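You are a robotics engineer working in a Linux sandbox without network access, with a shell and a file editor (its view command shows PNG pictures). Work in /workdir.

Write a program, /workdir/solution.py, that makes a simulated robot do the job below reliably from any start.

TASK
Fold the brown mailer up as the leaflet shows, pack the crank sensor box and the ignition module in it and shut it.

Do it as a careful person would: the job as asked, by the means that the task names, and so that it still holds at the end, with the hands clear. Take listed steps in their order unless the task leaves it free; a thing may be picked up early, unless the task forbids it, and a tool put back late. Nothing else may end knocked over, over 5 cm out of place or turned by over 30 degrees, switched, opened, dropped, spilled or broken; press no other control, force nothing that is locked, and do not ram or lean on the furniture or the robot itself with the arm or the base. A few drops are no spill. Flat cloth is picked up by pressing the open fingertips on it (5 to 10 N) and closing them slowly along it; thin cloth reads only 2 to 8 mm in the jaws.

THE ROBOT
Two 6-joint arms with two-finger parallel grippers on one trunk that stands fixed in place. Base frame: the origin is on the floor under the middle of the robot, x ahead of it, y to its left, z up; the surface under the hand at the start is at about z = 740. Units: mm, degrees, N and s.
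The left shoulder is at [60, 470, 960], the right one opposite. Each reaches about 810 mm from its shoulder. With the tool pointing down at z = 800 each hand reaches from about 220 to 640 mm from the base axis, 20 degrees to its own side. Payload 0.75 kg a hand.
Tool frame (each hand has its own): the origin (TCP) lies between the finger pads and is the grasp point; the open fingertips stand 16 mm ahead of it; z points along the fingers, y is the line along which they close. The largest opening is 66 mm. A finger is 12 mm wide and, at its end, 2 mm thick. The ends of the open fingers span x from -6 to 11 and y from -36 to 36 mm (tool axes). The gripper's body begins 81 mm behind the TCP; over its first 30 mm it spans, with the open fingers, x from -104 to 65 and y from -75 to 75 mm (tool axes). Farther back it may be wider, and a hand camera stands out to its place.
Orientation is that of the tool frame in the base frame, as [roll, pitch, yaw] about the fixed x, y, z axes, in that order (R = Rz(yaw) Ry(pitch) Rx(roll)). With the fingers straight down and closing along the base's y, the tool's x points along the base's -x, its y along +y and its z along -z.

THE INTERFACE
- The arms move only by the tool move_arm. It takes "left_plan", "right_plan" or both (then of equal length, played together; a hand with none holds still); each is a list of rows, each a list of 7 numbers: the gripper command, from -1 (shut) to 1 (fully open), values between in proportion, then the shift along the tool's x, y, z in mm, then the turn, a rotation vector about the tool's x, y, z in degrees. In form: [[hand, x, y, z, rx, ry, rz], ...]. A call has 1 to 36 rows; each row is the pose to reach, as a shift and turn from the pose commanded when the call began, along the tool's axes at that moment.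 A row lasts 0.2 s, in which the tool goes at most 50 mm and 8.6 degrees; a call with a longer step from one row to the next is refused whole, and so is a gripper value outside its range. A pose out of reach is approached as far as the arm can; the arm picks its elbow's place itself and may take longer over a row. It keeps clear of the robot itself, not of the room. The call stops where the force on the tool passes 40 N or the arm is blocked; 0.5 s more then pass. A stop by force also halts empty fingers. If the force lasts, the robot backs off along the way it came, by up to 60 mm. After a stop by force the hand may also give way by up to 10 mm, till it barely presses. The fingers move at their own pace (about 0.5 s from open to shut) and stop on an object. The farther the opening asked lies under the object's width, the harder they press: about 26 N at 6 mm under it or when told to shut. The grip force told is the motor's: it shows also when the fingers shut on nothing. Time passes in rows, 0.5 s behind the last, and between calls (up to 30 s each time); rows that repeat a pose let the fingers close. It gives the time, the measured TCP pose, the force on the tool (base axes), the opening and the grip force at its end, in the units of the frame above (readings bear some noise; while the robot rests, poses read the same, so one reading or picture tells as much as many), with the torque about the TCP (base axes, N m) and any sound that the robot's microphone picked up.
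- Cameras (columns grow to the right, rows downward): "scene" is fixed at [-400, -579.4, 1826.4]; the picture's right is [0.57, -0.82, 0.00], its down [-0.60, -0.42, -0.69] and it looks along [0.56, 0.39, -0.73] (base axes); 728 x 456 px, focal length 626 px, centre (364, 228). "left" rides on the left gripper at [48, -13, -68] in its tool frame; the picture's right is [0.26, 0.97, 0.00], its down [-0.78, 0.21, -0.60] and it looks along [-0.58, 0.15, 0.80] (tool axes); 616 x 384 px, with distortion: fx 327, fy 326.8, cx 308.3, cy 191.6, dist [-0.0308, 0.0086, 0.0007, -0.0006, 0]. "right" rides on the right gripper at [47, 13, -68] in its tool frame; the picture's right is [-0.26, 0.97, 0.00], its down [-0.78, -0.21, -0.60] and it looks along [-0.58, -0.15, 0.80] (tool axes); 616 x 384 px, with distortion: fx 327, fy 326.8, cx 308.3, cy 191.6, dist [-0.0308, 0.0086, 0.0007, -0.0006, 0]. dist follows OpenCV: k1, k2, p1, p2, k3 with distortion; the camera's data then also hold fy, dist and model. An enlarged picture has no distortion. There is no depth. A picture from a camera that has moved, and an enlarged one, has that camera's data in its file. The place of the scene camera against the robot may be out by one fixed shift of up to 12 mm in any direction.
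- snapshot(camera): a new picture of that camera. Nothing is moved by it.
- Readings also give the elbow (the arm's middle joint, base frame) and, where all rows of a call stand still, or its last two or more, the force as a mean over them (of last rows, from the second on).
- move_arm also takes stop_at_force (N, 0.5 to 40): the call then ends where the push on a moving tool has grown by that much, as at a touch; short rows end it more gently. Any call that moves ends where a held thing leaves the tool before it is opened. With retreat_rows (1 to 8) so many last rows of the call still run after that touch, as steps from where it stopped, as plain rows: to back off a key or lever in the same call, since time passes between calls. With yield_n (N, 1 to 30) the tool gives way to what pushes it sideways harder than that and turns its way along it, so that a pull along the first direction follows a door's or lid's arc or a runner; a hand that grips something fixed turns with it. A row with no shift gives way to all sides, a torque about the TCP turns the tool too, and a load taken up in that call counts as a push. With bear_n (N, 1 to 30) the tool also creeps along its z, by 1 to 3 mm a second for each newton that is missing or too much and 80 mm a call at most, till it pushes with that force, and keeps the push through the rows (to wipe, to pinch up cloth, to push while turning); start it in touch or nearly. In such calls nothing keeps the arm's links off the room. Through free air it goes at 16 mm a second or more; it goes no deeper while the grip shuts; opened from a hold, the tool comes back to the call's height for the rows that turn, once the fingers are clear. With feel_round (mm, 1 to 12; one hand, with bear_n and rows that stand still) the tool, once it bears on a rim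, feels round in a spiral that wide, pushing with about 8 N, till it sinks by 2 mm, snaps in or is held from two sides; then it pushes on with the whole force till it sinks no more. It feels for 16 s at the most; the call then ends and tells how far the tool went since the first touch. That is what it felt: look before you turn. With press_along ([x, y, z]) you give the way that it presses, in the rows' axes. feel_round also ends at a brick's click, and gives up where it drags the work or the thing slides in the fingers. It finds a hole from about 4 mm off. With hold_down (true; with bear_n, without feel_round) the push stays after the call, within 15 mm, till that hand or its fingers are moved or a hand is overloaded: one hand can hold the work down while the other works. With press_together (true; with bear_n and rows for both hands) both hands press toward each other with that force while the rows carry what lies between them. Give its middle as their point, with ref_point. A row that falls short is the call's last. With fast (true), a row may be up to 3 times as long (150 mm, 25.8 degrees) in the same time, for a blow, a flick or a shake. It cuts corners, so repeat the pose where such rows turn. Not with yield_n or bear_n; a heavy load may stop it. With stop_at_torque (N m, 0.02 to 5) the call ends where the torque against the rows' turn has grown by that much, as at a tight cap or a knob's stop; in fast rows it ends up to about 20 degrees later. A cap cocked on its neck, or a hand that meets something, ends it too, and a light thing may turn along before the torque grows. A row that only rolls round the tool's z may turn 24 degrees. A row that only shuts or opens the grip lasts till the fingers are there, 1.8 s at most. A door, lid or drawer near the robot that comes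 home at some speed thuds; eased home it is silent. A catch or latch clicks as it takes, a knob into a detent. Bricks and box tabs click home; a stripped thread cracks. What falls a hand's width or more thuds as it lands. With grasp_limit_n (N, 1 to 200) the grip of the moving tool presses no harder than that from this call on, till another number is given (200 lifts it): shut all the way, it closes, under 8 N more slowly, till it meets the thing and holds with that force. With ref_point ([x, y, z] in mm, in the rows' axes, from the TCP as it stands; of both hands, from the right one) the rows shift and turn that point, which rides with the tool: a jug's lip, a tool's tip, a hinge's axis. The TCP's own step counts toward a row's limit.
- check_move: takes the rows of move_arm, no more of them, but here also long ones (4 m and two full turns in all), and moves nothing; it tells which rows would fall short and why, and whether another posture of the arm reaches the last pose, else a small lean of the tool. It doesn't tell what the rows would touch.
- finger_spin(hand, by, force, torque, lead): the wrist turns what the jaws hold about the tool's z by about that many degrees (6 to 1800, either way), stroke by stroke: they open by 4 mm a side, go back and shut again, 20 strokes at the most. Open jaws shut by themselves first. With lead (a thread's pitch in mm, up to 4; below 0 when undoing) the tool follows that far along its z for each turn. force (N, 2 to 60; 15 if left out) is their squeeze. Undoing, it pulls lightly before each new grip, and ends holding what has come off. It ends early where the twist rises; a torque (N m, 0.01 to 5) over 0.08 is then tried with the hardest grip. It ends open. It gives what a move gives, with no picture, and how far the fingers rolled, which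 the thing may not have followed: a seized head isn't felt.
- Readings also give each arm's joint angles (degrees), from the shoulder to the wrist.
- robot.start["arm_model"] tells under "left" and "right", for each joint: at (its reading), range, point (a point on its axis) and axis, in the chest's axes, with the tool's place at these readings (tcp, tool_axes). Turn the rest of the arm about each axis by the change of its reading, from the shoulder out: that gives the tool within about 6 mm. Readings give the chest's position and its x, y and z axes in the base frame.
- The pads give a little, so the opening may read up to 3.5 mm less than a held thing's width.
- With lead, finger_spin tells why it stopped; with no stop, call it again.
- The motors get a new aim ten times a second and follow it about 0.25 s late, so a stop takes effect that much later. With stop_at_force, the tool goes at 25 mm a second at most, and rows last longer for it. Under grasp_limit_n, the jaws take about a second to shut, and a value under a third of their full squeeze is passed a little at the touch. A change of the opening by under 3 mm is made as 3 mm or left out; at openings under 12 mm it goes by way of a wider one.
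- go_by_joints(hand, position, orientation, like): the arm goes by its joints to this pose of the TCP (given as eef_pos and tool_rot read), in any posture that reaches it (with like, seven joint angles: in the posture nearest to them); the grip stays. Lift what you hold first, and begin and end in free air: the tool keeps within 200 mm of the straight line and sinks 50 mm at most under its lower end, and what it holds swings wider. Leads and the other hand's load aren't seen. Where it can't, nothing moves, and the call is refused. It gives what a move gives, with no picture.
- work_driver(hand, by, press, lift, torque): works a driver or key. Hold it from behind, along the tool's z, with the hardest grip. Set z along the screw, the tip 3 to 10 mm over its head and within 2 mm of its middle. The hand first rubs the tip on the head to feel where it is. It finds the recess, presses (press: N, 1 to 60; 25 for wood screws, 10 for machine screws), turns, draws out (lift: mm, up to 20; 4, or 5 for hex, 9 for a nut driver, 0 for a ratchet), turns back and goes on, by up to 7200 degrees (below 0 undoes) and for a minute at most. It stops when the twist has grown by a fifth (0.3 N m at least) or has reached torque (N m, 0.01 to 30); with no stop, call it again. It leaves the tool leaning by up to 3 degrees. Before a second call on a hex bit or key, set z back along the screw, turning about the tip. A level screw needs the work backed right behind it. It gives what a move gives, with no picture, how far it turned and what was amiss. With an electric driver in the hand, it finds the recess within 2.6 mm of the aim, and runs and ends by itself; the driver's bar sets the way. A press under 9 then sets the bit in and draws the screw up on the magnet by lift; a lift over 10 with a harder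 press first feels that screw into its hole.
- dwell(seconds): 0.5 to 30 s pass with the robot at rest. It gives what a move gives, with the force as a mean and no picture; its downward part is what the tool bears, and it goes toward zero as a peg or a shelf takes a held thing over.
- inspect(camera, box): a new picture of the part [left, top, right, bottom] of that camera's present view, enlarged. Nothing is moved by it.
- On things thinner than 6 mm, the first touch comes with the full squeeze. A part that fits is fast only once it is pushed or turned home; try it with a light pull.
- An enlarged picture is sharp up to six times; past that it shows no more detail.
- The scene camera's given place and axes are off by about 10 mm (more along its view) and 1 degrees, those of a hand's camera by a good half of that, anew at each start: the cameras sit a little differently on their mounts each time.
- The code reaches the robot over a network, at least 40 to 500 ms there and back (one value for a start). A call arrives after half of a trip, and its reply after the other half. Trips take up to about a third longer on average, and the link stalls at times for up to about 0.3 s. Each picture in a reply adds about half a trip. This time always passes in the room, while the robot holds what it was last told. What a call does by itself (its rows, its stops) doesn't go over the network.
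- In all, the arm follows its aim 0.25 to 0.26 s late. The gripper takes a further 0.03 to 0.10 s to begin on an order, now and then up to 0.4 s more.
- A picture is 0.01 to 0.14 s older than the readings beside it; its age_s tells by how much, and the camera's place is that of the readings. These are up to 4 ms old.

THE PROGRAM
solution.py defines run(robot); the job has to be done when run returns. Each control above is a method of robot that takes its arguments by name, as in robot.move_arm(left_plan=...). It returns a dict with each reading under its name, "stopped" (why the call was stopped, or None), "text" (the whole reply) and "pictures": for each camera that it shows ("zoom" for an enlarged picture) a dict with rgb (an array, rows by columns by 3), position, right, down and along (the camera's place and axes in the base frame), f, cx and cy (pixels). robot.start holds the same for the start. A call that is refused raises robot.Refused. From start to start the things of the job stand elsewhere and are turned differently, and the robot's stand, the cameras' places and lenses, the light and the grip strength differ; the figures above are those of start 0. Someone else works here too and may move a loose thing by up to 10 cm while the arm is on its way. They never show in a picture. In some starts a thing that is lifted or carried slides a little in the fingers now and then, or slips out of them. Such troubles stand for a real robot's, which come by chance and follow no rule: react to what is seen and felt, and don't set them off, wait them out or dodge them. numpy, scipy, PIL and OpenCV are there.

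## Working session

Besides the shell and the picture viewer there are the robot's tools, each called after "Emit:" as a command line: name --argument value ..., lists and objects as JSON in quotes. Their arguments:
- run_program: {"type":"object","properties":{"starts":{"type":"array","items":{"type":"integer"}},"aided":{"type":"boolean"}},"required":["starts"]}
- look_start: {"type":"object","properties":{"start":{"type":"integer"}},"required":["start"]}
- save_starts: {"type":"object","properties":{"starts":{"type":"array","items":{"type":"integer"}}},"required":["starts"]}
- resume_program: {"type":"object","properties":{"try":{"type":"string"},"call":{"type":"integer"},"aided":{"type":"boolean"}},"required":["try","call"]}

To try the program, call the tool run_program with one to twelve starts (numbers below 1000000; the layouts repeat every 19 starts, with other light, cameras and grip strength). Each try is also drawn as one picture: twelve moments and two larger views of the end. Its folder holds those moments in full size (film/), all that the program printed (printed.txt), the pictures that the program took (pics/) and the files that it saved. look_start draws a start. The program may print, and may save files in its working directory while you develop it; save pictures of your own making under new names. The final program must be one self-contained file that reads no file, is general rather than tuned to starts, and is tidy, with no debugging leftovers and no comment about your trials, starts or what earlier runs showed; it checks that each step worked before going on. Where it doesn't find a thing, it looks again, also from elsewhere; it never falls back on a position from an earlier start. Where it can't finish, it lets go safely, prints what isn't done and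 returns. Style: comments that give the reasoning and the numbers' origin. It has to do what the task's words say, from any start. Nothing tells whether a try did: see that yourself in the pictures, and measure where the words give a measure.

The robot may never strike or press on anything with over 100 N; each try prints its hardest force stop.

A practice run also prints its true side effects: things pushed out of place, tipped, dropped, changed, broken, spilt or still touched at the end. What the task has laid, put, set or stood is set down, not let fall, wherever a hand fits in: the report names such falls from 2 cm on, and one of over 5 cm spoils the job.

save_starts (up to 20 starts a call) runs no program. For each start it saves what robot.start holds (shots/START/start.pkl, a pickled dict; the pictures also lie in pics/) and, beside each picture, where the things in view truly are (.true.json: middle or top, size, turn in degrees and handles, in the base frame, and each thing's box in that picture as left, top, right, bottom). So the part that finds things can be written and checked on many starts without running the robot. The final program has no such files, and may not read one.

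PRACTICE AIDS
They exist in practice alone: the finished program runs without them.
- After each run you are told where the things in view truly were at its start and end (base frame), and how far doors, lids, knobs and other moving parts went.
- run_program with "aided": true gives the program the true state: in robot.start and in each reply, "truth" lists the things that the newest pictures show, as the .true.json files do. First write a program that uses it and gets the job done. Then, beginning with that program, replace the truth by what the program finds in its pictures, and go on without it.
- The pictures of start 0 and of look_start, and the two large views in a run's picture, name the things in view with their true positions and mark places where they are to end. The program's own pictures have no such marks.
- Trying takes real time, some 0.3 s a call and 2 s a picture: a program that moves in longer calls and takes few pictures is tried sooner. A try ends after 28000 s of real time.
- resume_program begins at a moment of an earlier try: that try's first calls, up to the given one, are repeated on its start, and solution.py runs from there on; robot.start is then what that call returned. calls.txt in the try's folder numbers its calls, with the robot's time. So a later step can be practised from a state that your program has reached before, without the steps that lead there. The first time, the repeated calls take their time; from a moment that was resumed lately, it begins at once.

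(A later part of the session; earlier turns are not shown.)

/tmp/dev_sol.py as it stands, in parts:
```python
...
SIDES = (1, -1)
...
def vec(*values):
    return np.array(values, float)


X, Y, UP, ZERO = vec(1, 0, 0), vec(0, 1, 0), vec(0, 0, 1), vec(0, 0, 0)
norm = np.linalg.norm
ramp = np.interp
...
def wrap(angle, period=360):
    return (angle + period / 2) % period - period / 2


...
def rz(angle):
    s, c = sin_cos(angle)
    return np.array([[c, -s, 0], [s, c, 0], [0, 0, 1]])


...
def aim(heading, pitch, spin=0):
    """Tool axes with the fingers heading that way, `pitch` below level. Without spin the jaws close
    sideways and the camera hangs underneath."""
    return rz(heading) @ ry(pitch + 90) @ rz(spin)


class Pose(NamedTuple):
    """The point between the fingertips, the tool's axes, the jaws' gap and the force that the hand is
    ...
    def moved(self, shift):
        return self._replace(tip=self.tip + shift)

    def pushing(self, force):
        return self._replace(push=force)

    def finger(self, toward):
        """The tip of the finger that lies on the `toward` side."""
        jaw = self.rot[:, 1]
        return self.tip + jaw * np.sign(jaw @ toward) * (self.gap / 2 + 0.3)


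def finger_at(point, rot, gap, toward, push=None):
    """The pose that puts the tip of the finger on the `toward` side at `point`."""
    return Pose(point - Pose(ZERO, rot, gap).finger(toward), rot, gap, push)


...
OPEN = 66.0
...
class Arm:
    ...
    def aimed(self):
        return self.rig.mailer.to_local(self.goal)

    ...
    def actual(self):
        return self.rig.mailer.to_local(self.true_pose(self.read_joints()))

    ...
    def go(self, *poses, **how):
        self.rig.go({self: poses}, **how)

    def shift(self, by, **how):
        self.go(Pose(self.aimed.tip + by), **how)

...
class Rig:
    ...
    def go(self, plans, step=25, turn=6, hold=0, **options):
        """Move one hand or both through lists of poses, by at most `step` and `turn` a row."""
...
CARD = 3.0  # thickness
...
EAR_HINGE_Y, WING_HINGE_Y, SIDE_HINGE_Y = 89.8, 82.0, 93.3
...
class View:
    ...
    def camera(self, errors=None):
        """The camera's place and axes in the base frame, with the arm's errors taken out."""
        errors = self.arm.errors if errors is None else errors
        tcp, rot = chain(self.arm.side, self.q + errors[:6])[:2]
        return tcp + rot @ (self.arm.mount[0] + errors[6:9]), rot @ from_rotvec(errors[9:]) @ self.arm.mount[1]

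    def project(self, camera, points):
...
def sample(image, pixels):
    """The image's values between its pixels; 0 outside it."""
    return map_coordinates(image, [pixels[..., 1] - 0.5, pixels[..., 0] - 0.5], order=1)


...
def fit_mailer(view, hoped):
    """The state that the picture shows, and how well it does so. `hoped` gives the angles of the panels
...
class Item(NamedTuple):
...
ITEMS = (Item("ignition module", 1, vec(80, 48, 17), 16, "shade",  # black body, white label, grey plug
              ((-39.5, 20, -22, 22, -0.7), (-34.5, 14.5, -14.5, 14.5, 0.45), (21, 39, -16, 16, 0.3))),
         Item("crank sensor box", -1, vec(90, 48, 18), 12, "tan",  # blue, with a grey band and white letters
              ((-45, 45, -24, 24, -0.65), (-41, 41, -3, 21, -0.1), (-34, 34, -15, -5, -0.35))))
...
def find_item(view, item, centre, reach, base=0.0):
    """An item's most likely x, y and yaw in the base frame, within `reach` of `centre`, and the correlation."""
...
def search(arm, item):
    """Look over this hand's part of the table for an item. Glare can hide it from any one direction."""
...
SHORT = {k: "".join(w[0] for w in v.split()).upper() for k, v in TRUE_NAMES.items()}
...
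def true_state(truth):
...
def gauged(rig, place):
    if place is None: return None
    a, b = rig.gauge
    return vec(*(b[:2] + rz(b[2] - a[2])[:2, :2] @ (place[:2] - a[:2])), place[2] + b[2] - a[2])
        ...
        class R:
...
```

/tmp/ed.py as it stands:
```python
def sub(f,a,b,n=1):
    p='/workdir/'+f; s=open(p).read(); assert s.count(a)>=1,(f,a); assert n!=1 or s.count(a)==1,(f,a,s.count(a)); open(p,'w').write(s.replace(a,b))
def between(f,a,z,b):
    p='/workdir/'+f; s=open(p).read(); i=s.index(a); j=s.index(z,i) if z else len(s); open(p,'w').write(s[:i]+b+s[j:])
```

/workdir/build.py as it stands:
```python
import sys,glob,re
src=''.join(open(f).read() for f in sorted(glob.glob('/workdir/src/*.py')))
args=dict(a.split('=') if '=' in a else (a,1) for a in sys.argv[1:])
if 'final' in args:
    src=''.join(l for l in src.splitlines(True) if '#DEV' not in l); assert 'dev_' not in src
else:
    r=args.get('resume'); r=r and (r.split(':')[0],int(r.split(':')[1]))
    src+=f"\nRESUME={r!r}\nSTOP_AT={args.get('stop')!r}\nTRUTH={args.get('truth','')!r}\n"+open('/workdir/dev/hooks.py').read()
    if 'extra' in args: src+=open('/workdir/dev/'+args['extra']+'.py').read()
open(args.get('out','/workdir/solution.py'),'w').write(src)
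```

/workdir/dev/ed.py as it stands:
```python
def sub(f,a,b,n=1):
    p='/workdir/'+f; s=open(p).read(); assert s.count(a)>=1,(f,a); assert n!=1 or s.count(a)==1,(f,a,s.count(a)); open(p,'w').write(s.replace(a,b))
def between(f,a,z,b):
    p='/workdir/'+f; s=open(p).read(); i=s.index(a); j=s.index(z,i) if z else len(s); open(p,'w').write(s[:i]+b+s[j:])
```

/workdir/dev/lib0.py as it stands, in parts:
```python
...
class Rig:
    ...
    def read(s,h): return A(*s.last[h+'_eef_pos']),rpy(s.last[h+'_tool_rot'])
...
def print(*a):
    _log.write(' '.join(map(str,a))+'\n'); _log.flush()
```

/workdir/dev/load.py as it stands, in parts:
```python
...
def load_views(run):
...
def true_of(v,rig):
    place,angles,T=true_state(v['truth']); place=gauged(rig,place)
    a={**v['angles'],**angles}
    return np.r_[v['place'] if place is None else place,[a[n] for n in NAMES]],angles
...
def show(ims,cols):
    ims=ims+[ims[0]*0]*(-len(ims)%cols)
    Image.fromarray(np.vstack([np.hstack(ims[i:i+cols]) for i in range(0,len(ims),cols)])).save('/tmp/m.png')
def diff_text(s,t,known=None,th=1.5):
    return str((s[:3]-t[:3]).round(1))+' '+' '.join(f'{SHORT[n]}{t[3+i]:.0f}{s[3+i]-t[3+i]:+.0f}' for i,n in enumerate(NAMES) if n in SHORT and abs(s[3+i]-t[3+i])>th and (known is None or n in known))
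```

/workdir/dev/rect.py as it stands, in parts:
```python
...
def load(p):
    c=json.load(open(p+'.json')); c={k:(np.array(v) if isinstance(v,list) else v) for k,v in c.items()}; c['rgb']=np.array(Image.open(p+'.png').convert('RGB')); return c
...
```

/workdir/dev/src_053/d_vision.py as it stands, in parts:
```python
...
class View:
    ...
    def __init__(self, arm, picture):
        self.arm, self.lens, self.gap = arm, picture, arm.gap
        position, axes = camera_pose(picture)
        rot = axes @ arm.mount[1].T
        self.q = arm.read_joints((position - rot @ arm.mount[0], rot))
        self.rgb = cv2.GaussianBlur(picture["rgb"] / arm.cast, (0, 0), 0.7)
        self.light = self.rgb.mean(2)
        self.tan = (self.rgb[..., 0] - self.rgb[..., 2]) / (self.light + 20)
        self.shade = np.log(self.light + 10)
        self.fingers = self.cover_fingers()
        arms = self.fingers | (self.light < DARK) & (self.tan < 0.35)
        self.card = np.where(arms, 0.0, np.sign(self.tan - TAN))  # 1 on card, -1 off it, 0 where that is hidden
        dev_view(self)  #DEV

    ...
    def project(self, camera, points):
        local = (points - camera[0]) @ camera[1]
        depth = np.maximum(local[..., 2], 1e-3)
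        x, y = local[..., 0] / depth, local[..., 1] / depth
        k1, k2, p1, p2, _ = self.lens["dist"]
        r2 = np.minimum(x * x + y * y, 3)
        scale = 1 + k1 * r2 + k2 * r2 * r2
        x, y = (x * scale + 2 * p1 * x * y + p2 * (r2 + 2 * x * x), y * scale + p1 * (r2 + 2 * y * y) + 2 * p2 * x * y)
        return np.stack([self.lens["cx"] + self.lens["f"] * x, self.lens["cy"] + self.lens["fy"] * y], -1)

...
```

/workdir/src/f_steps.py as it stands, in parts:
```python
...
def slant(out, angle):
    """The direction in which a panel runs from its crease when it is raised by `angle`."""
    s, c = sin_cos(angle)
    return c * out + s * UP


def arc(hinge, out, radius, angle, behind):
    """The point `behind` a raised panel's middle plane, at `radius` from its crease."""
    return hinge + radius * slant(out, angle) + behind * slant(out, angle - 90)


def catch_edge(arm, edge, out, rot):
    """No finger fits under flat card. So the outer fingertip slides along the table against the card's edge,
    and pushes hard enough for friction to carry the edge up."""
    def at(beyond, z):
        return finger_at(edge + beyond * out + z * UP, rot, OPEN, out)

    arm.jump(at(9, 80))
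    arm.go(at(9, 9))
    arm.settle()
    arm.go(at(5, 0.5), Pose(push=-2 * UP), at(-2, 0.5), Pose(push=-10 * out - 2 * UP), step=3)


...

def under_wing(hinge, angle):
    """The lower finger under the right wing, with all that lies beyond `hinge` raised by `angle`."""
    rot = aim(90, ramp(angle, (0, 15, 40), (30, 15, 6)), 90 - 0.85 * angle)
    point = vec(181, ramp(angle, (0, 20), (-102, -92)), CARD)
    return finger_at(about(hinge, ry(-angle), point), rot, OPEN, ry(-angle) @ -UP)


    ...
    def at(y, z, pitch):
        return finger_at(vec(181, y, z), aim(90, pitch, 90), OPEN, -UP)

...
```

View /tmp/m.png

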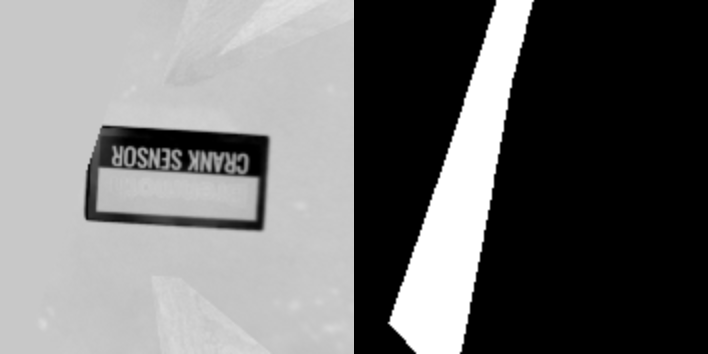

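```bash
cd /workdir; cat > /tmp/e3.py <<'E'
exec(open('/workdir/dev/ed.py').read())
sub('src/d_vision.py','np.maximum(local[..., 2], 1e-3)','np.maximum(local[..., 2], 5)')
sub('src/d_vision.py','''(self.light + 20)
''','''(self.light + 20)
        self.tan += ramp(self.light, (210, 240), (0, 0.16))  # overexposed card loses that much of its colour
''')
between('src/f_steps.py','    arm.go(at(5, 0.5), Pose(push=-2 * UP)','def under_wing','''    arm.go(at(5, 0.5), Pose(push=-4 * UP), at(-2, 0.5), Pose(push=-10 * out - 4 * UP), Pose(push=-10 * out - 2 * UP),
           step=3)


def lift_wing(arm):
    """Turn the right wing up, as a handle for the big panels: their own edges slip off the finger."""
    rot, hinge, length = aim(90, 80, 90), vec(181, -WING_HINGE_Y, CARD / 2), 53.5

    def lifting(angle):
        push = -ramp(angle, (1, 6), (10, 18)) * slant(-Y, angle) + min(4, 0.4 * angle) * slant(-Y, angle + 90)
        return finger_at(arc(hinge, -Y, length - 2.5, angle, 1), rot, OPEN, -Y, push)

    catch_edge(arm, vec(181, -WING_HINGE_Y - length, 0), -Y, rot)
    for angles in np.split(np.arange(1.7, 60, 1.7), (16, 25)):
        arm.go(*map(lifting, angles))
        if arm.actual.tip[1] > arm.aimed.tip[1] + 5:  # slipped off, or the wing runs ahead and would go limp
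            break
    arm.go(arm.aimed.moved(15 * slant(-Y, angles[-1])).pushing(ZERO), step=8)
    arm.shift(40 * UP)


''')
E
python3 /tmp/e3.py; cat > dev/t_all.py <<'E'
"""refit all surveys and item looks of some runs offline; print the bad ones and statistics"""
exec(open('/workdir/dev/load.py').read())
import multiprocessing as mp, re as _re
def dev_item(*a): pass
args=dict(a.split('=') for a in sys.argv[1:] if '=' in a)
if 'patch' in args: exec(open(args['patch']).read())
def one(run):
    out=[]
    for v in load_views(run):
        k=v.get('kind')
        if k!=args.get('kind','survey') or not _re.search(args.get('tag',''),v['tag']): continue
        w=v['make'](); rig=w.arm.rig
        if k=='survey':
            s,q=fit_mailer(w,v['loose']); t,known=true_of(v,rig); has=true_state(v['truth'])[0] is not None
            out.append((run,v['n'],v['tag'],v['side'],q,s,t,set(known),has,v['fit'],v['loose']))
        else:
            item=[i for i in ITEMS if i.name==v['item']][0]; p,q=find_item(w,item,v['centre'],v['reach'],v['base']); t=true_state(v['truth'])[2].get(item.name)
            e=p-gauged(rig,vec(*t['centre'][:2],t['yaw'])) if t else p*np.nan; e[2]=wrap(e[2],180)
            out.append((run,v['n'],item.name[:5],v['reach'],v['side']==item.side,q,e))
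    return out
runs=sorted(os.path.basename(d) for a in sys.argv[1:] if '=' not in a for d in glob.glob('/workdir/runs/'+a))
cv2.setNumThreads(1)
with mp.Pool(2) as P: R=sum(P.map(one,runs),[])
pickle.dump(R,open('/tmp/R.pkl','wb'))
if args.get('kind','survey')=='survey':
    print(len(R),'q',np.percentile([r[4] for r in R],[0,2,10,50,90]).round(2).tolist())
    for side in SIDES:
        E=np.array([(r[5]-r[6])[:3] for r in R if r[8] and r[3]==side]); print('place',side,E.mean(0),E.std(0),np.abs(E).max(0))
    print(' '.join(f"{SHORT[n]}:{np.mean(e):.0f}±{np.std(e):.1f}/{np.abs(e).max():.0f}" for i,n in enumerate(NAMES) if n in SHORT for e in [[r[5][3+i]-r[6][3+i] for r in R if n in r[7] and abs(r[6][3+i])>1]] if e))
    for r in R:
        bad=[n for i,n in enumerate(NAMES) if n in r[10] and n in r[7] and abs(r[5][3+i]-r[6][3+i])>float(args.get('th',5)) and n[0] not in('top','inner')]
        if r[4]<.13 or bad or r[8] and norm((r[5]-r[6])[:3]*(1,1,2))>4.5: print(*r[:4],f'{r[4]:.2f}',diff_text(r[5],r[6],r[7],4))
else:
    for key in sorted({r[2:5] for r in R}):
        G=[r for r in R if r[2:5]==key]; ok=[r for r in G if norm(r[6][:2])<12]; E=np.array([r[6] for r in ok])
        print(*key,len(ok),'/',len(G),'q',np.percentile([r[5] for r in ok],[0,20,50]).round(2).tolist(),'false',[round(r[5],2) for r in G if not norm(r[6][:2])<12],E.mean(0),E.std(0),np.abs(E).max(0))
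E
export OMP_NUM_THREADS=1 OPENBLAS_NUM_THREADS=1; time python3 dev/t_all.py '054*'; time python3 dev/t_all.py '054*' kind=item
```

```text
242 q [0.15, 0.16, 0.22, 0.28, 0.32]
place 1 [ 0.9 -0.6  0.1] [0.9 1.7 0.3] [3.  3.7 1. ]
place -1 [ 1.1 -0.4 -0.1] [1.1 0.8 0.2] [3.4 2.1 0.9]
FW:-0±0.9/3 BW:-0±0.6/3 L:1±0.8/2 TF:-0±1.8/4 LFE:0±0.9/4 LBE:2±4.0/17 LLW:1±1.0/6 LOW:-1±3.4/7 LWT:-2±4.4/8 LIW:1±5.0/12 RFE:1±0.9/4 RBE:0±0.7/3 RLW:-1±2.3/7 ROW:-2±2.9/9 RWT:1±4.8/10 RIW:-0±5.1/12
054_start0 228 fold the back wall -1 0.23 [ 0.2 -0.1 -0.1] LBE-19+7
054_start1 176 raise the back wall -1 0.30 [ 0.3 -0.9 -0.2] RLW11+7
054_start1 216 fold the back wall -1 0.29 [-0.  -0.4 -0.2] LBE-24+17
054_start1 523 fold the left wing 1 0.30 [-0.3  3.  -0.3] LLW86+5 LWT92-8 LIW89+7
crank 20 True 5 / 5 q [0.58, 0.62, 0.65] false [] [-1.5  1.2  0.3] [1.2 1.2 0.3] [2.9 3.  0.8]
crank 75 False 5 / 6 q [0.64, 0.65, 0.68] false [0.27] [ 0.6 -3.7  0.3] [0.8 3.  0.3] [1.7 7.  0.8]
crank 75 True 4 / 6 q [0.51, 0.57, 0.62] false [0.29, 0.43] [0.6 1.2 0. ] [0.9 1.9 0.6] [2.  3.8 0.8]
crank 120 True 16 / 16 q [0.72, 0.78, 0.79] false [] [ 0.7  1.1 -0.2] [1.8 1.  0.4] [4.9 2.1 0.8]
crank 260 True 28 / 32 q [0.55, 0.62, 0.66] false [0.36, 0.36, 0.36, 0.36] [-2.3  1.2 -0.2] [2.4 1.8 0.6] [8.6 4.9 2.2]
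ignit 20 True 4 / 5 q [0.62, 0.62, 0.62] false [0.56] [-0.4 -2.6  0.6] [2.2 1.6 0.5] [3.6 4.9 1.2]
ignit 75 False 4 / 5 q [0.68, 0.71, 0.72] false [0.63] [0.1 0.6 1.1] [2.6 1.5 0.3] [2.8 3.2 1.5]
ignit 75 True 4 / 5 q [0.52, 0.55, 0.58] false [0.46] [ 0.5 -2.4  0.6] [1.9 1.5 0.8] [3.  4.1 1.5]
ignit 120 True 11 / 11 q [0.72, 0.74, 0.77] false [] [ 1.3 -2.6 -0.2] [2.1 1.8 0.9] [4.  4.6 1.5]
ignit 260 True 19 / 19 q [0.55, 0.62, 0.65] false [] [-0.3 -1.9 -0.3] [2.1 1.5 0.9] [4.1 3.6 1.8]
real	1m41.810s
user	3m4.147s
sys	0m4.034s

real	0m15.434s
user	0m27.005s
sys	0m0.340s
```

```bash
cd /workdir; cat > /tmp/v3.py <<'E'
exec(open('/workdir/dev/load.py').read())
ims=[]
for st in (3,0,4):
    for name in ('ign','cra'):
        row=[]
        for v in load_views(f'054_start{st}'):
            if v.get('kind')=='item' and v['item'].startswith(name) and (name=='ign' or st==3):
                w=v['make'](); t=true_state(v['truth'])[2][v['item']]; p=gauged(w.arm.rig,vec(*t['centre'][:2],t['yaw']))
                x,y=np.meshgrid(np.arange(-60,60,.5),np.arange(-40,40,.5),indexing='ij'); P=np.stack([x,y,x*0],-1)@rz(p[2]).T+vec(*p[:2],t['centre'][2]+9)
                px=w.project(w.camera(),P); row.append(np.uint8(np.clip(np.dstack([sample(w.rgb[...,c],px) for c in range(3)]),0,255)))
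        if row: ims+=(row+[row[0]*0]*7)[:7]
show(ims,7)
E
python3 /tmp/v3.py
```

```text
(no output)
```

View /tmp/m.png

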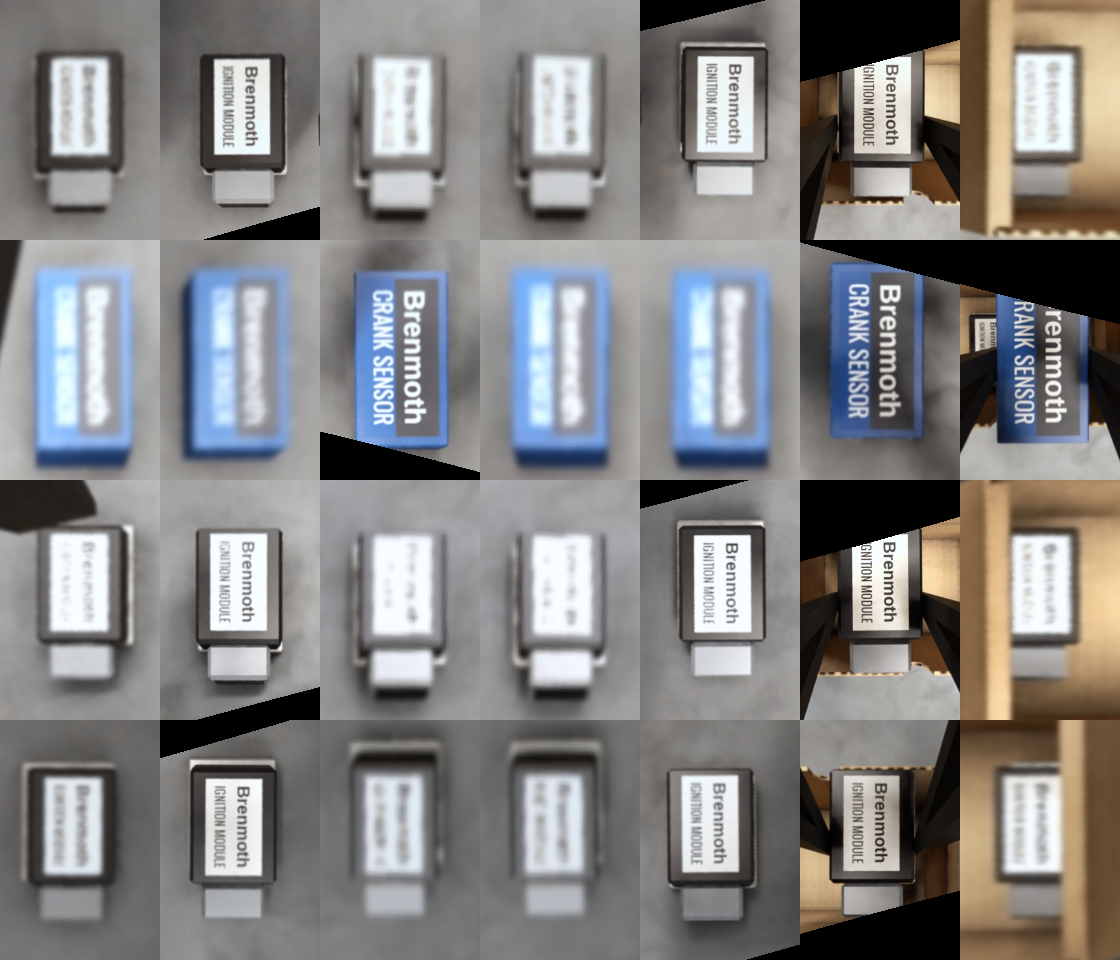

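```bash
cd /workdir && wc -l src/*.py && cat src/a_base.py src/b_rig.py
```

```text
  188 src/a_base.py
  234 src/b_rig.py
  142 src/c_mailer.py
  199 src/d_vision.py
  241 src/e_survey.py
  437 src/f_steps.py
  202 src/g_items.py
  143 src/h_run.py
 1786 total
"""Fold a roll-end mailer, pack the crank sensor box and the ignition module, and shut it.

The leaflet's order is kept: front and back wall, ears, side walls (rolled in till their tabs click),
then packing, tuck flap and wings, and the lid. One hand holds the card down while the other folds.
A crease springs back by about two fifths, so whatever has to stand by itself is bent well past its
place. The arms are first calibrated against the flat blank; after that the hand cameras measure the
mailer's place and its fold angles between the steps, and a step that fell short is done again.

Units are mm, degrees, N and s. Most poses are given in the mailer's frame: origin on the table under
the middle of its floor, x toward the lid, y to the left, z up. "side" is +1 for left, -1 for right.
"""
import re
from functools import partial
from typing import NamedTuple

import cv2
import numpy as np
from scipy.ndimage import map_coordinates
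from scipy.optimize import least_squares
from scipy.spatial.transform import Rotation

TABLE = 740.0  # height of the table top, from the robot's description
SIDES = (1, -1)
TRIES = 3  # for each step


class Failed(Exception):
    """A step could not be done."""


class Blocked(Failed):
    """A hand met something or could not reach; the step may be tried again."""


class Refused(Blocked):
    """The robot refused a call, and nothing has moved."""


# ---------------------------------------------------------------------------------------- geometry

def vec(*values):
    return np.array(values, float)


X, Y, UP, ZERO = vec(1, 0, 0), vec(0, 1, 0), vec(0, 0, 1), vec(0, 0, 0)
norm = np.linalg.norm
ramp = np.interp


def sin_cos(angle):
    return np.sin(np.radians(angle)), np.cos(np.radians(angle))


def atan(y, x):
    return np.degrees(np.arctan2(y, x))


def wrap(angle, period=360):
    return (angle + period / 2) % period - period / 2


def rx(angle):
    s, c = sin_cos(angle)
    return np.array([[1, 0, 0], [0, c, -s], [0, s, c]])


def ry(angle):
    s, c = sin_cos(angle)
    return np.array([[c, 0, s], [0, 1, 0], [-s, 0, c]])


def rz(angle):
    s, c = sin_cos(angle)
    return np.array([[c, -s, 0], [s, c, 0], [0, 0, 1]])


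def from_rotvec(turn):
    return cv2.Rodrigues(np.radians(turn))[0]


def to_rotvec(rot):
    return Rotation.from_matrix(rot).as_rotvec(degrees=True)


def about(centre, rot, point):
    return centre + rot @ (point - centre)


def aim(heading, pitch, spin=0):
    """Tool axes with the fingers heading that way, `pitch` below level. Without spin the jaws close
    sideways and the camera hangs underneath."""
    return rz(heading) @ ry(pitch + 90) @ rz(spin)


class Pose(NamedTuple):
    """The point between the fingertips, the tool's axes, the jaws' gap and the force that the hand is
    to exert. None keeps the present value."""
    tip: np.ndarray = None
    rot: np.ndarray = None
    gap: float = None
    push: np.ndarray = None

    def moved(self, shift):
        return self._replace(tip=self.tip + shift)

    def pushing(self, force):
        return self._replace(push=force)

    def finger(self, toward):
        """The tip of the finger that lies on the `toward` side."""
        jaw = self.rot[:, 1]
        return self.tip + jaw * np.sign(jaw @ toward) * (self.gap / 2 + 0.3)


def finger_at(point, rot, gap, toward, push=None):
    """The pose that puts the tip of the finger on the `toward` side at `point`."""
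    return Pose(point - Pose(ZERO, rot, gap).finger(toward), rot, gap, push)


def blend(a, b, share):
    return Pose(a.tip + share * (b.tip - a.tip), a.rot @ from_rotvec(share * to_rotvec(a.rot.T @ b.rot)),
                a.gap + share * (b.gap - a.gap), a.push + share * (b.push - a.push))


def steps_between(a, b, step, turn):
    return max(1, int(np.ceil(max(norm(b.tip - a.tip) / step, norm(to_rotvec(a.rot.T @ b.rot)) / turn))))


# -------------------------------------------------------------------------------------- kinematics
# Links and joint ranges are those of robot.start["arm_model"]; its fixed third joint is left out.

LOWEST = vec(-175, -104, 2, -175, -105, -175)
HIGHEST = vec(175, 70, 178, 175, 126, 175)
UPPER_ARM, FOREARM, HAND = vec(60, 0, 300), 300.0, 199.7
FLANGE = ry(90)
TIP = vec(3.3, 0, 16)  # middle of the fingertips' end edges, in the tool frame
OPEN = 66.0


def shoulder(side):
    return vec(60, 470 * side, 960)


def chain(side, q):
    """TCP, tool axes, and each joint's place and axis."""
    yawed = rz(-side * q[0])
    upper = yawed @ ry(q[1])
    fore = upper @ ry(q[2] - 90)
    rolled = fore @ rx(-side * q[3])
    bent = rolled @ ry(q[4])
    base = shoulder(side)
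    elbow = base + upper @ UPPER_ARM
    wrist = elbow + FOREARM * fore[:, 0]
    places = np.array([base, base, elbow, wrist, wrist, wrist])
    axes = np.array([-side * UP, yawed[:, 1], yawed[:, 1], -side * fore[:, 0], rolled[:, 1], -side * bent[:, 0]])
    return wrist + HAND * bent[:, 0], bent @ rx(-side * q[5]) @ FLANGE, places, axes


def solve_joints(side, tcp, rot, near=None):
    """The postures that give a tool pose: the usual one and that with the wrist flipped, or only the one
    nearer to `near`."""
    wrist = tcp - HAND * rot[:, 2] - shoulder(side)
    span, upper = norm(wrist), norm(UPPER_ARM)
    if span > upper + FOREARM - 0.5:
        return []
    crank = atan(UPPER_ARM[0], UPPER_ARM[2])
    at_shoulder = np.degrees(np.arccos((upper ** 2 + span ** 2 - FOREARM ** 2) / (2 * upper * span)))
    at_elbow = np.degrees(np.arccos((upper ** 2 + FOREARM ** 2 - span ** 2) / (2 * upper * FOREARM)))
    yaw = atan(wrist[1], wrist[0])
    lean, bend = atan(norm(wrist[:2]), wrist[2]) - at_shoulder - crank, 180 - at_elbow + crank
    m = (rz(yaw) @ ry(lean + bend - 90)).T @ rot @ FLANGE.T
    roll, pitch, spin = atan(m[1, 0], -m[2, 0]), atan(norm(m[1:, 0]), m[0, 0]), atan(m[0, 1], m[0, 2])
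    postures = [vec(-side * yaw, lean, bend, -side * wrap(roll + flip), sign * pitch, -side * wrap(spin + flip))
                for flip, sign in ((0, 1), (180, -1))]
    return postures if near is None else [min(postures, key=lambda q: np.abs(q - near).sum())]


def joint_torques(side, q, push):
    """N m at each joint from the arm's own weight, and from a force exerted at the fingertips."""
    tcp, rot, places, axes = chain(side, q)

    def moments(point, force):
        return (np.cross(point - places, force) * axes).sum(1) / 1000

    links = ((0.8, (places[1] + places[2]) / 2 + 30 * UP, 2), (0.7, (places[2] + places[3]) / 2, 3),
             (0.85, places[3] + rot @ vec(-10, 0, 85), 6))  # kg, centre, number of joints that carry it
    weight = sum(moments(centre, -9.81 * kg * UP) * (np.arange(6) < carried) for kg, centre, carried in links)
    return weight, moments(tcp + rot @ TIP, push)


# ------------------------------------------------------------------------------------------ motion
# The servos act as springs with friction, so each command is led by what the joint will give way.
# The figures are fitted to the difference between commanded and read joint angles.

SAG = vec(0, 0.16, 0.16, 1.0, 0.5, 0)  # degrees per N m of the arm's weight
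SOFTNESS = vec(0.5, 0.2, 0.22, 1.25, 0.6, 2.0)  # degrees per N m of a push
FRICTION = vec(0.26, 0.6, 0.4, 0.1, 0.1, 0.35)  # degrees by which a moving joint trails
SPARE_RANGE = vec(0, 0, 0, 25, 0, 10)  # degrees that the rolling joints keep in hand where a move begins
MAX_ROWS, ROW_STEP, ROW_TURN = 36, 49, 8.5  # just inside move_arm's limits


class Arm:
    """One arm. Its methods take and give poses in the mailer's frame; `goal` is in the base frame."""

    def __init__(self, rig, side):
        self.rig, self.side = rig, side
        self.name = "left" if side > 0 else "right"
        self.errors = np.zeros(12)  # joint offsets, then shift and turn of the camera on its mount
        self.cast = np.ones(3)  # the colour in which its camera shows grey
        tcp, rot = self.read_tool()
        position, axes = camera_pose(rig.reply["pictures"][self.name])
        self.mount = rot.T @ (position - tcp), rot.T @ axes
        self.goal = Pose(gap=self.gap)
        self.trail = []  # the way that the hand came since its last jump
        self.hold = None  # the function by which it is holding the card down
        self.take_over(1.0)

    @property
    def other(self):
        return self.rig.arms[-self.side]

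    @property
    def gap(self):
        return self.rig.reply[self.name + "_gripper_width"]

    @property
    def aimed(self):
        return self.rig.mailer.to_local(self.goal)

    @property
    def actual(self):
        return self.rig.mailer.to_local(self.true_pose(self.read_joints()))

    def read_tool(self):
        reply = self.rig.reply
        return (vec(*reply[self.name + "_eef_pos"]),
                Rotation.from_euler("xyz", reply[self.name + "_tool_rot"], degrees=True).as_matrix())

    def read_joints(self, tool=None):
        """The tool's pose is read more finely than the joints, so these are solved from it."""
        rough = np.delete(vec(*self.rig.reply[self.name + "_joint angles"]), 2)
        return (solve_joints(self.side, *(tool or self.read_tool()), rough) or [rough])[0]

    def true_pose(self, q):
        tcp, rot = chain(self.side, q + self.errors[:6])[:2]
        return Pose(tcp + rot @ TIP, rot, self.gap, ZERO)

    def joints_for(self, pose, near=None):
        """What the motors must read for a pose in the base frame; None if the arm cannot take it."""
        spare = SPARE_RANGE if near is None else 0
        for q in solve_joints(self.side, pose.tip - pose.rot @ TIP, pose.rot, near):
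            if np.all((LOWEST + spare < q) & (q < HIGHEST - spare)):
                return q - self.errors[:6]
        return None

    def reaches(self, pose):
        return self.joints_for(self.rig.mailer.to_base(pose)) is not None

    def take_over(self, sagged):
        """Carry on from where the arm is; `sagged` is the share of its sag that it has gone through."""
        self.q = self.read_joints()
        self.goal = self.true_pose(self.q)._replace(gap=self.goal.gap)
        self.lead, self.trim, self.windup = np.zeros(6), np.zeros(6), np.zeros(6)
        weight = joint_torques(self.side, self.q, ZERO)[0]
        self.command = Pose(*chain(self.side, self.q - sagged * SAG * weight)[:2], self.goal.gap, ZERO)

    def command_for(self, pose):
        """Advance the servo model to this pose, and give the TCP command that brings the hand there."""
        q = self.joints_for(pose, self.q)
        weight, load = joint_torques(self.side, q, pose.push)
        travel, windup = q - self.q, SOFTNESS * load
        # Friction opposes the motion, or the growing push in a joint that stands still.
        urge = travel + (windup - self.windup) * np.exp(-np.abs(travel) / 0.1)
        self.lead = np.clip(self.lead + 4 * urge, -FRICTION, FRICTION)
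        self.q, self.windup, self.goal = q, windup, pose
        return Pose(*chain(self.side, q - SAG * weight + self.lead + windup + self.trim)[:2], pose.gap, ZERO)

    def jump(self, pose):
        """Go through free air by the joints; the jaws stay as they are."""
        q = self.joints_for(self.rig.mailer.to_base(pose))
        if q is None:
            raise Blocked(f"the {self.name} hand cannot reach")
        try:
            self.turn_joints(q)
        except Refused:  # the swing is too wide for one call
            for between in np.linspace(self.q, q, 4)[1:]:
                self.turn_joints(between)

    def turn_joints(self, q):
        tcp, rot = chain(self.side, q - SAG * joint_torques(self.side, q, ZERO)[0])[:2]
        self.rig.call("go_by_joints", hand=self.name, position=tcp.tolist(), like=np.insert(q, 2, 0).tolist(),
                      orientation=Rotation.from_matrix(rot).as_euler("xyz", degrees=True).tolist())
        if self.rig.reply["stopped"]:
            self.rig.recover([self])
            self.trail = []
            raise Blocked(f"the {self.name} hand was stopped on its way")
        self.goal = self.true_pose(q)._replace(gap=self.goal.gap)
        self.q = self.read_joints(chain(self.side, q)[:2])  # in the posture that the arm has really taken
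        self.command, self.trail = Pose(tcp, rot, self.goal.gap, ZERO), [self.goal]
        self.lead = np.clip(self.q - self.read_joints(), -FRICTION, FRICTION)
        self.trim, self.windup = np.zeros(6), np.zeros(6)

    def go(self, *poses, **how):
        self.rig.go({self: poses}, **how)

    def shift(self, by, **how):
        self.go(Pose(self.aimed.tip + by), **how)

    def grip(self, gap, hold=2, **how):
        """The jaws run ahead of the arm, so where that matters they get a call of their own."""
        self.go(Pose(gap=gap), hold=hold, **how)

    def settle(self, tolerance=1.0):
        """In free air: take out what the servo model missed."""
        for _ in range(3):
            if norm(self.actual.tip - self.aimed.tip) < tolerance:
                return
            miss = self.q - self.read_joints()
            off = np.abs(miss) > vec(0.05, 0.05, 0.07, 0.15, 0.15, 0.5)  # each about 0.5 mm at the tips
            already_led = np.sign(miss) * self.lead > 0.9 * FRICTION
            self.trim = np.clip(self.trim + 0.8 * miss * off * already_led, -1, 1)
            self.lead = np.where(off, np.sign(miss) * FRICTION, self.lead)
            self.go(Pose(), hold=1)

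    def retrace(self):
        """Back out the way that the hand came, which is known to be free."""
        way = [self.rig.mailer.to_local(pose.pushing(ZERO)) for pose in self.trail[::-1]]
        if way:
            self.go(*way)
            self.trail = self.trail[:1]

    def look(self):
        picture = self.rig.call("snapshot", camera=self.name)["pictures"][self.name]
        return View(self, picture)


class Rig:
    """Both arms, the latest readings and what is known of the mailer."""

    def __init__(self, robot):
        self.robot, self.reply = robot, robot.start
        self.mailer = Mailer()
        self.arms = {side: Arm(self, side) for side in SIDES}
        self.left, self.right = self.arms[1], self.arms[-1]
        self.clicks = 0
        self.room = None  # how far ahead the table is known to be free: the leaflet stands beyond the flat blank

    def call(self, control, **arguments):
        try:
            reply = getattr(self.robot, control)(**arguments)
        except self.robot.Refused as refusal:
            raise Refused(f"{control} was refused: {refusal}") from None
        if "left_eef_pos" in reply:
            self.reply = reply
        self.clicks += str(reply.get("heard", "")).count("click")
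        dev_call(self, control, arguments, reply)  #DEV
        return reply

    def wait(self, seconds):
        self.call("dwell", seconds=seconds)

    def go(self, plans, step=25, turn=6, hold=0, **options):
        """Move one hand or both through lists of poses, by at most `step` and `turn` a row."""
        paths = {arm: [arm.goal] for arm in plans}
        corners = {arm: [] for arm in plans}
        for poses in zip(*plans.values()):
            for arm, pose in zip(plans, poses):
                given = self.mailer.to_base(pose)
                corners[arm].append(Pose(*(old if new is None else new for new, old in zip(given, paths[arm][-1]))))
            count = max(steps_between(paths[arm][-1], corners[arm][-1], step, turn) for arm in plans)
            for arm, path in paths.items():
                path += [blend(path[-1], corners[arm][-1], (i + 1) / count) for i in range(count)]
        for arm, path in paths.items():
            q = arm.q
            for pose in path[1:]:
                q = arm.joints_for(pose, q)
                if q is None:
                    raise Blocked(f"the {arm.name} hand cannot reach")
        self.follow({arm: path[1:] + path[-1:] * hold for arm, path in paths.items()}, options)

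    def follow(self, paths, options):
        arms = list(paths)
        ahead = list(zip(*paths.values()))
        while ahead:
            rows, ends = {arm: [] for arm in arms}, []
            for poses in ahead:
                targets = {arm: arm.command_for(pose) for arm, pose in zip(arms, poses)}
                starts = {arm: (rows[arm] or [arm.command])[-1] for arm in arms}
                count = max(steps_between(starts[arm], targets[arm], ROW_STEP, ROW_TURN) for arm in arms)
                for arm in arms:
                    rows[arm] += [blend(starts[arm], targets[arm], (i + 1) / count) for i in range(count)]
                ends.append(len(rows[arms[0]]))
                if ends[-1] > MAX_ROWS - 6 or any(norm(to_rotvec(arm.command.rot.T @ targets[arm].rot)) > 150
                                                  for arm in arms):
                    break
            plans = {}
            for arm in arms:
                tcp, rot = arm.command[:2]
                plans[arm.name + "_plan"] = [
                    [float(np.clip(2 * row.gap / OPEN - 1, -1, 1)), *(rot.T @ (row.tip - tcp)).tolist(),
                     *to_rotvec(rot.T @ row.rot).tolist()] for row in rows[arm]]
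            stopped = self.call("move_arm", **plans, **options)["stopped"]
            row = re.search(r"row (\d+)", stopped or "")
            done = int(np.searchsorted(ends, int(row.group(1)))) if row else len(ends)
            for index, arm in enumerate(arms):
                arm.command = rows[arm][-1]
                arm.trail += [poses[index] for poses in ahead[:done]]
            ahead = ahead[done:]
            if stopped:
                self.recover(arms)
                # Card that springs out from between the jaws counts as a lost load, but does no harm.
                if "held thing" not in stopped:
                    raise Blocked(stopped)

    def recover(self, moving):
        """A stop cancels both hands' commands, so a hand that was holding the card must press again."""
        pushes = {arm: arm.goal.push for arm in self.arms.values()}
        for arm, push in pushes.items():
            arm.take_over(0.0 if push.any() else 0.5)
        for arm, push in pushes.items():
            if arm not in moving and push.any():
                self.follow({arm: [arm.goal.pushing(push / 2), arm.goal.pushing(push)]}, {})
```

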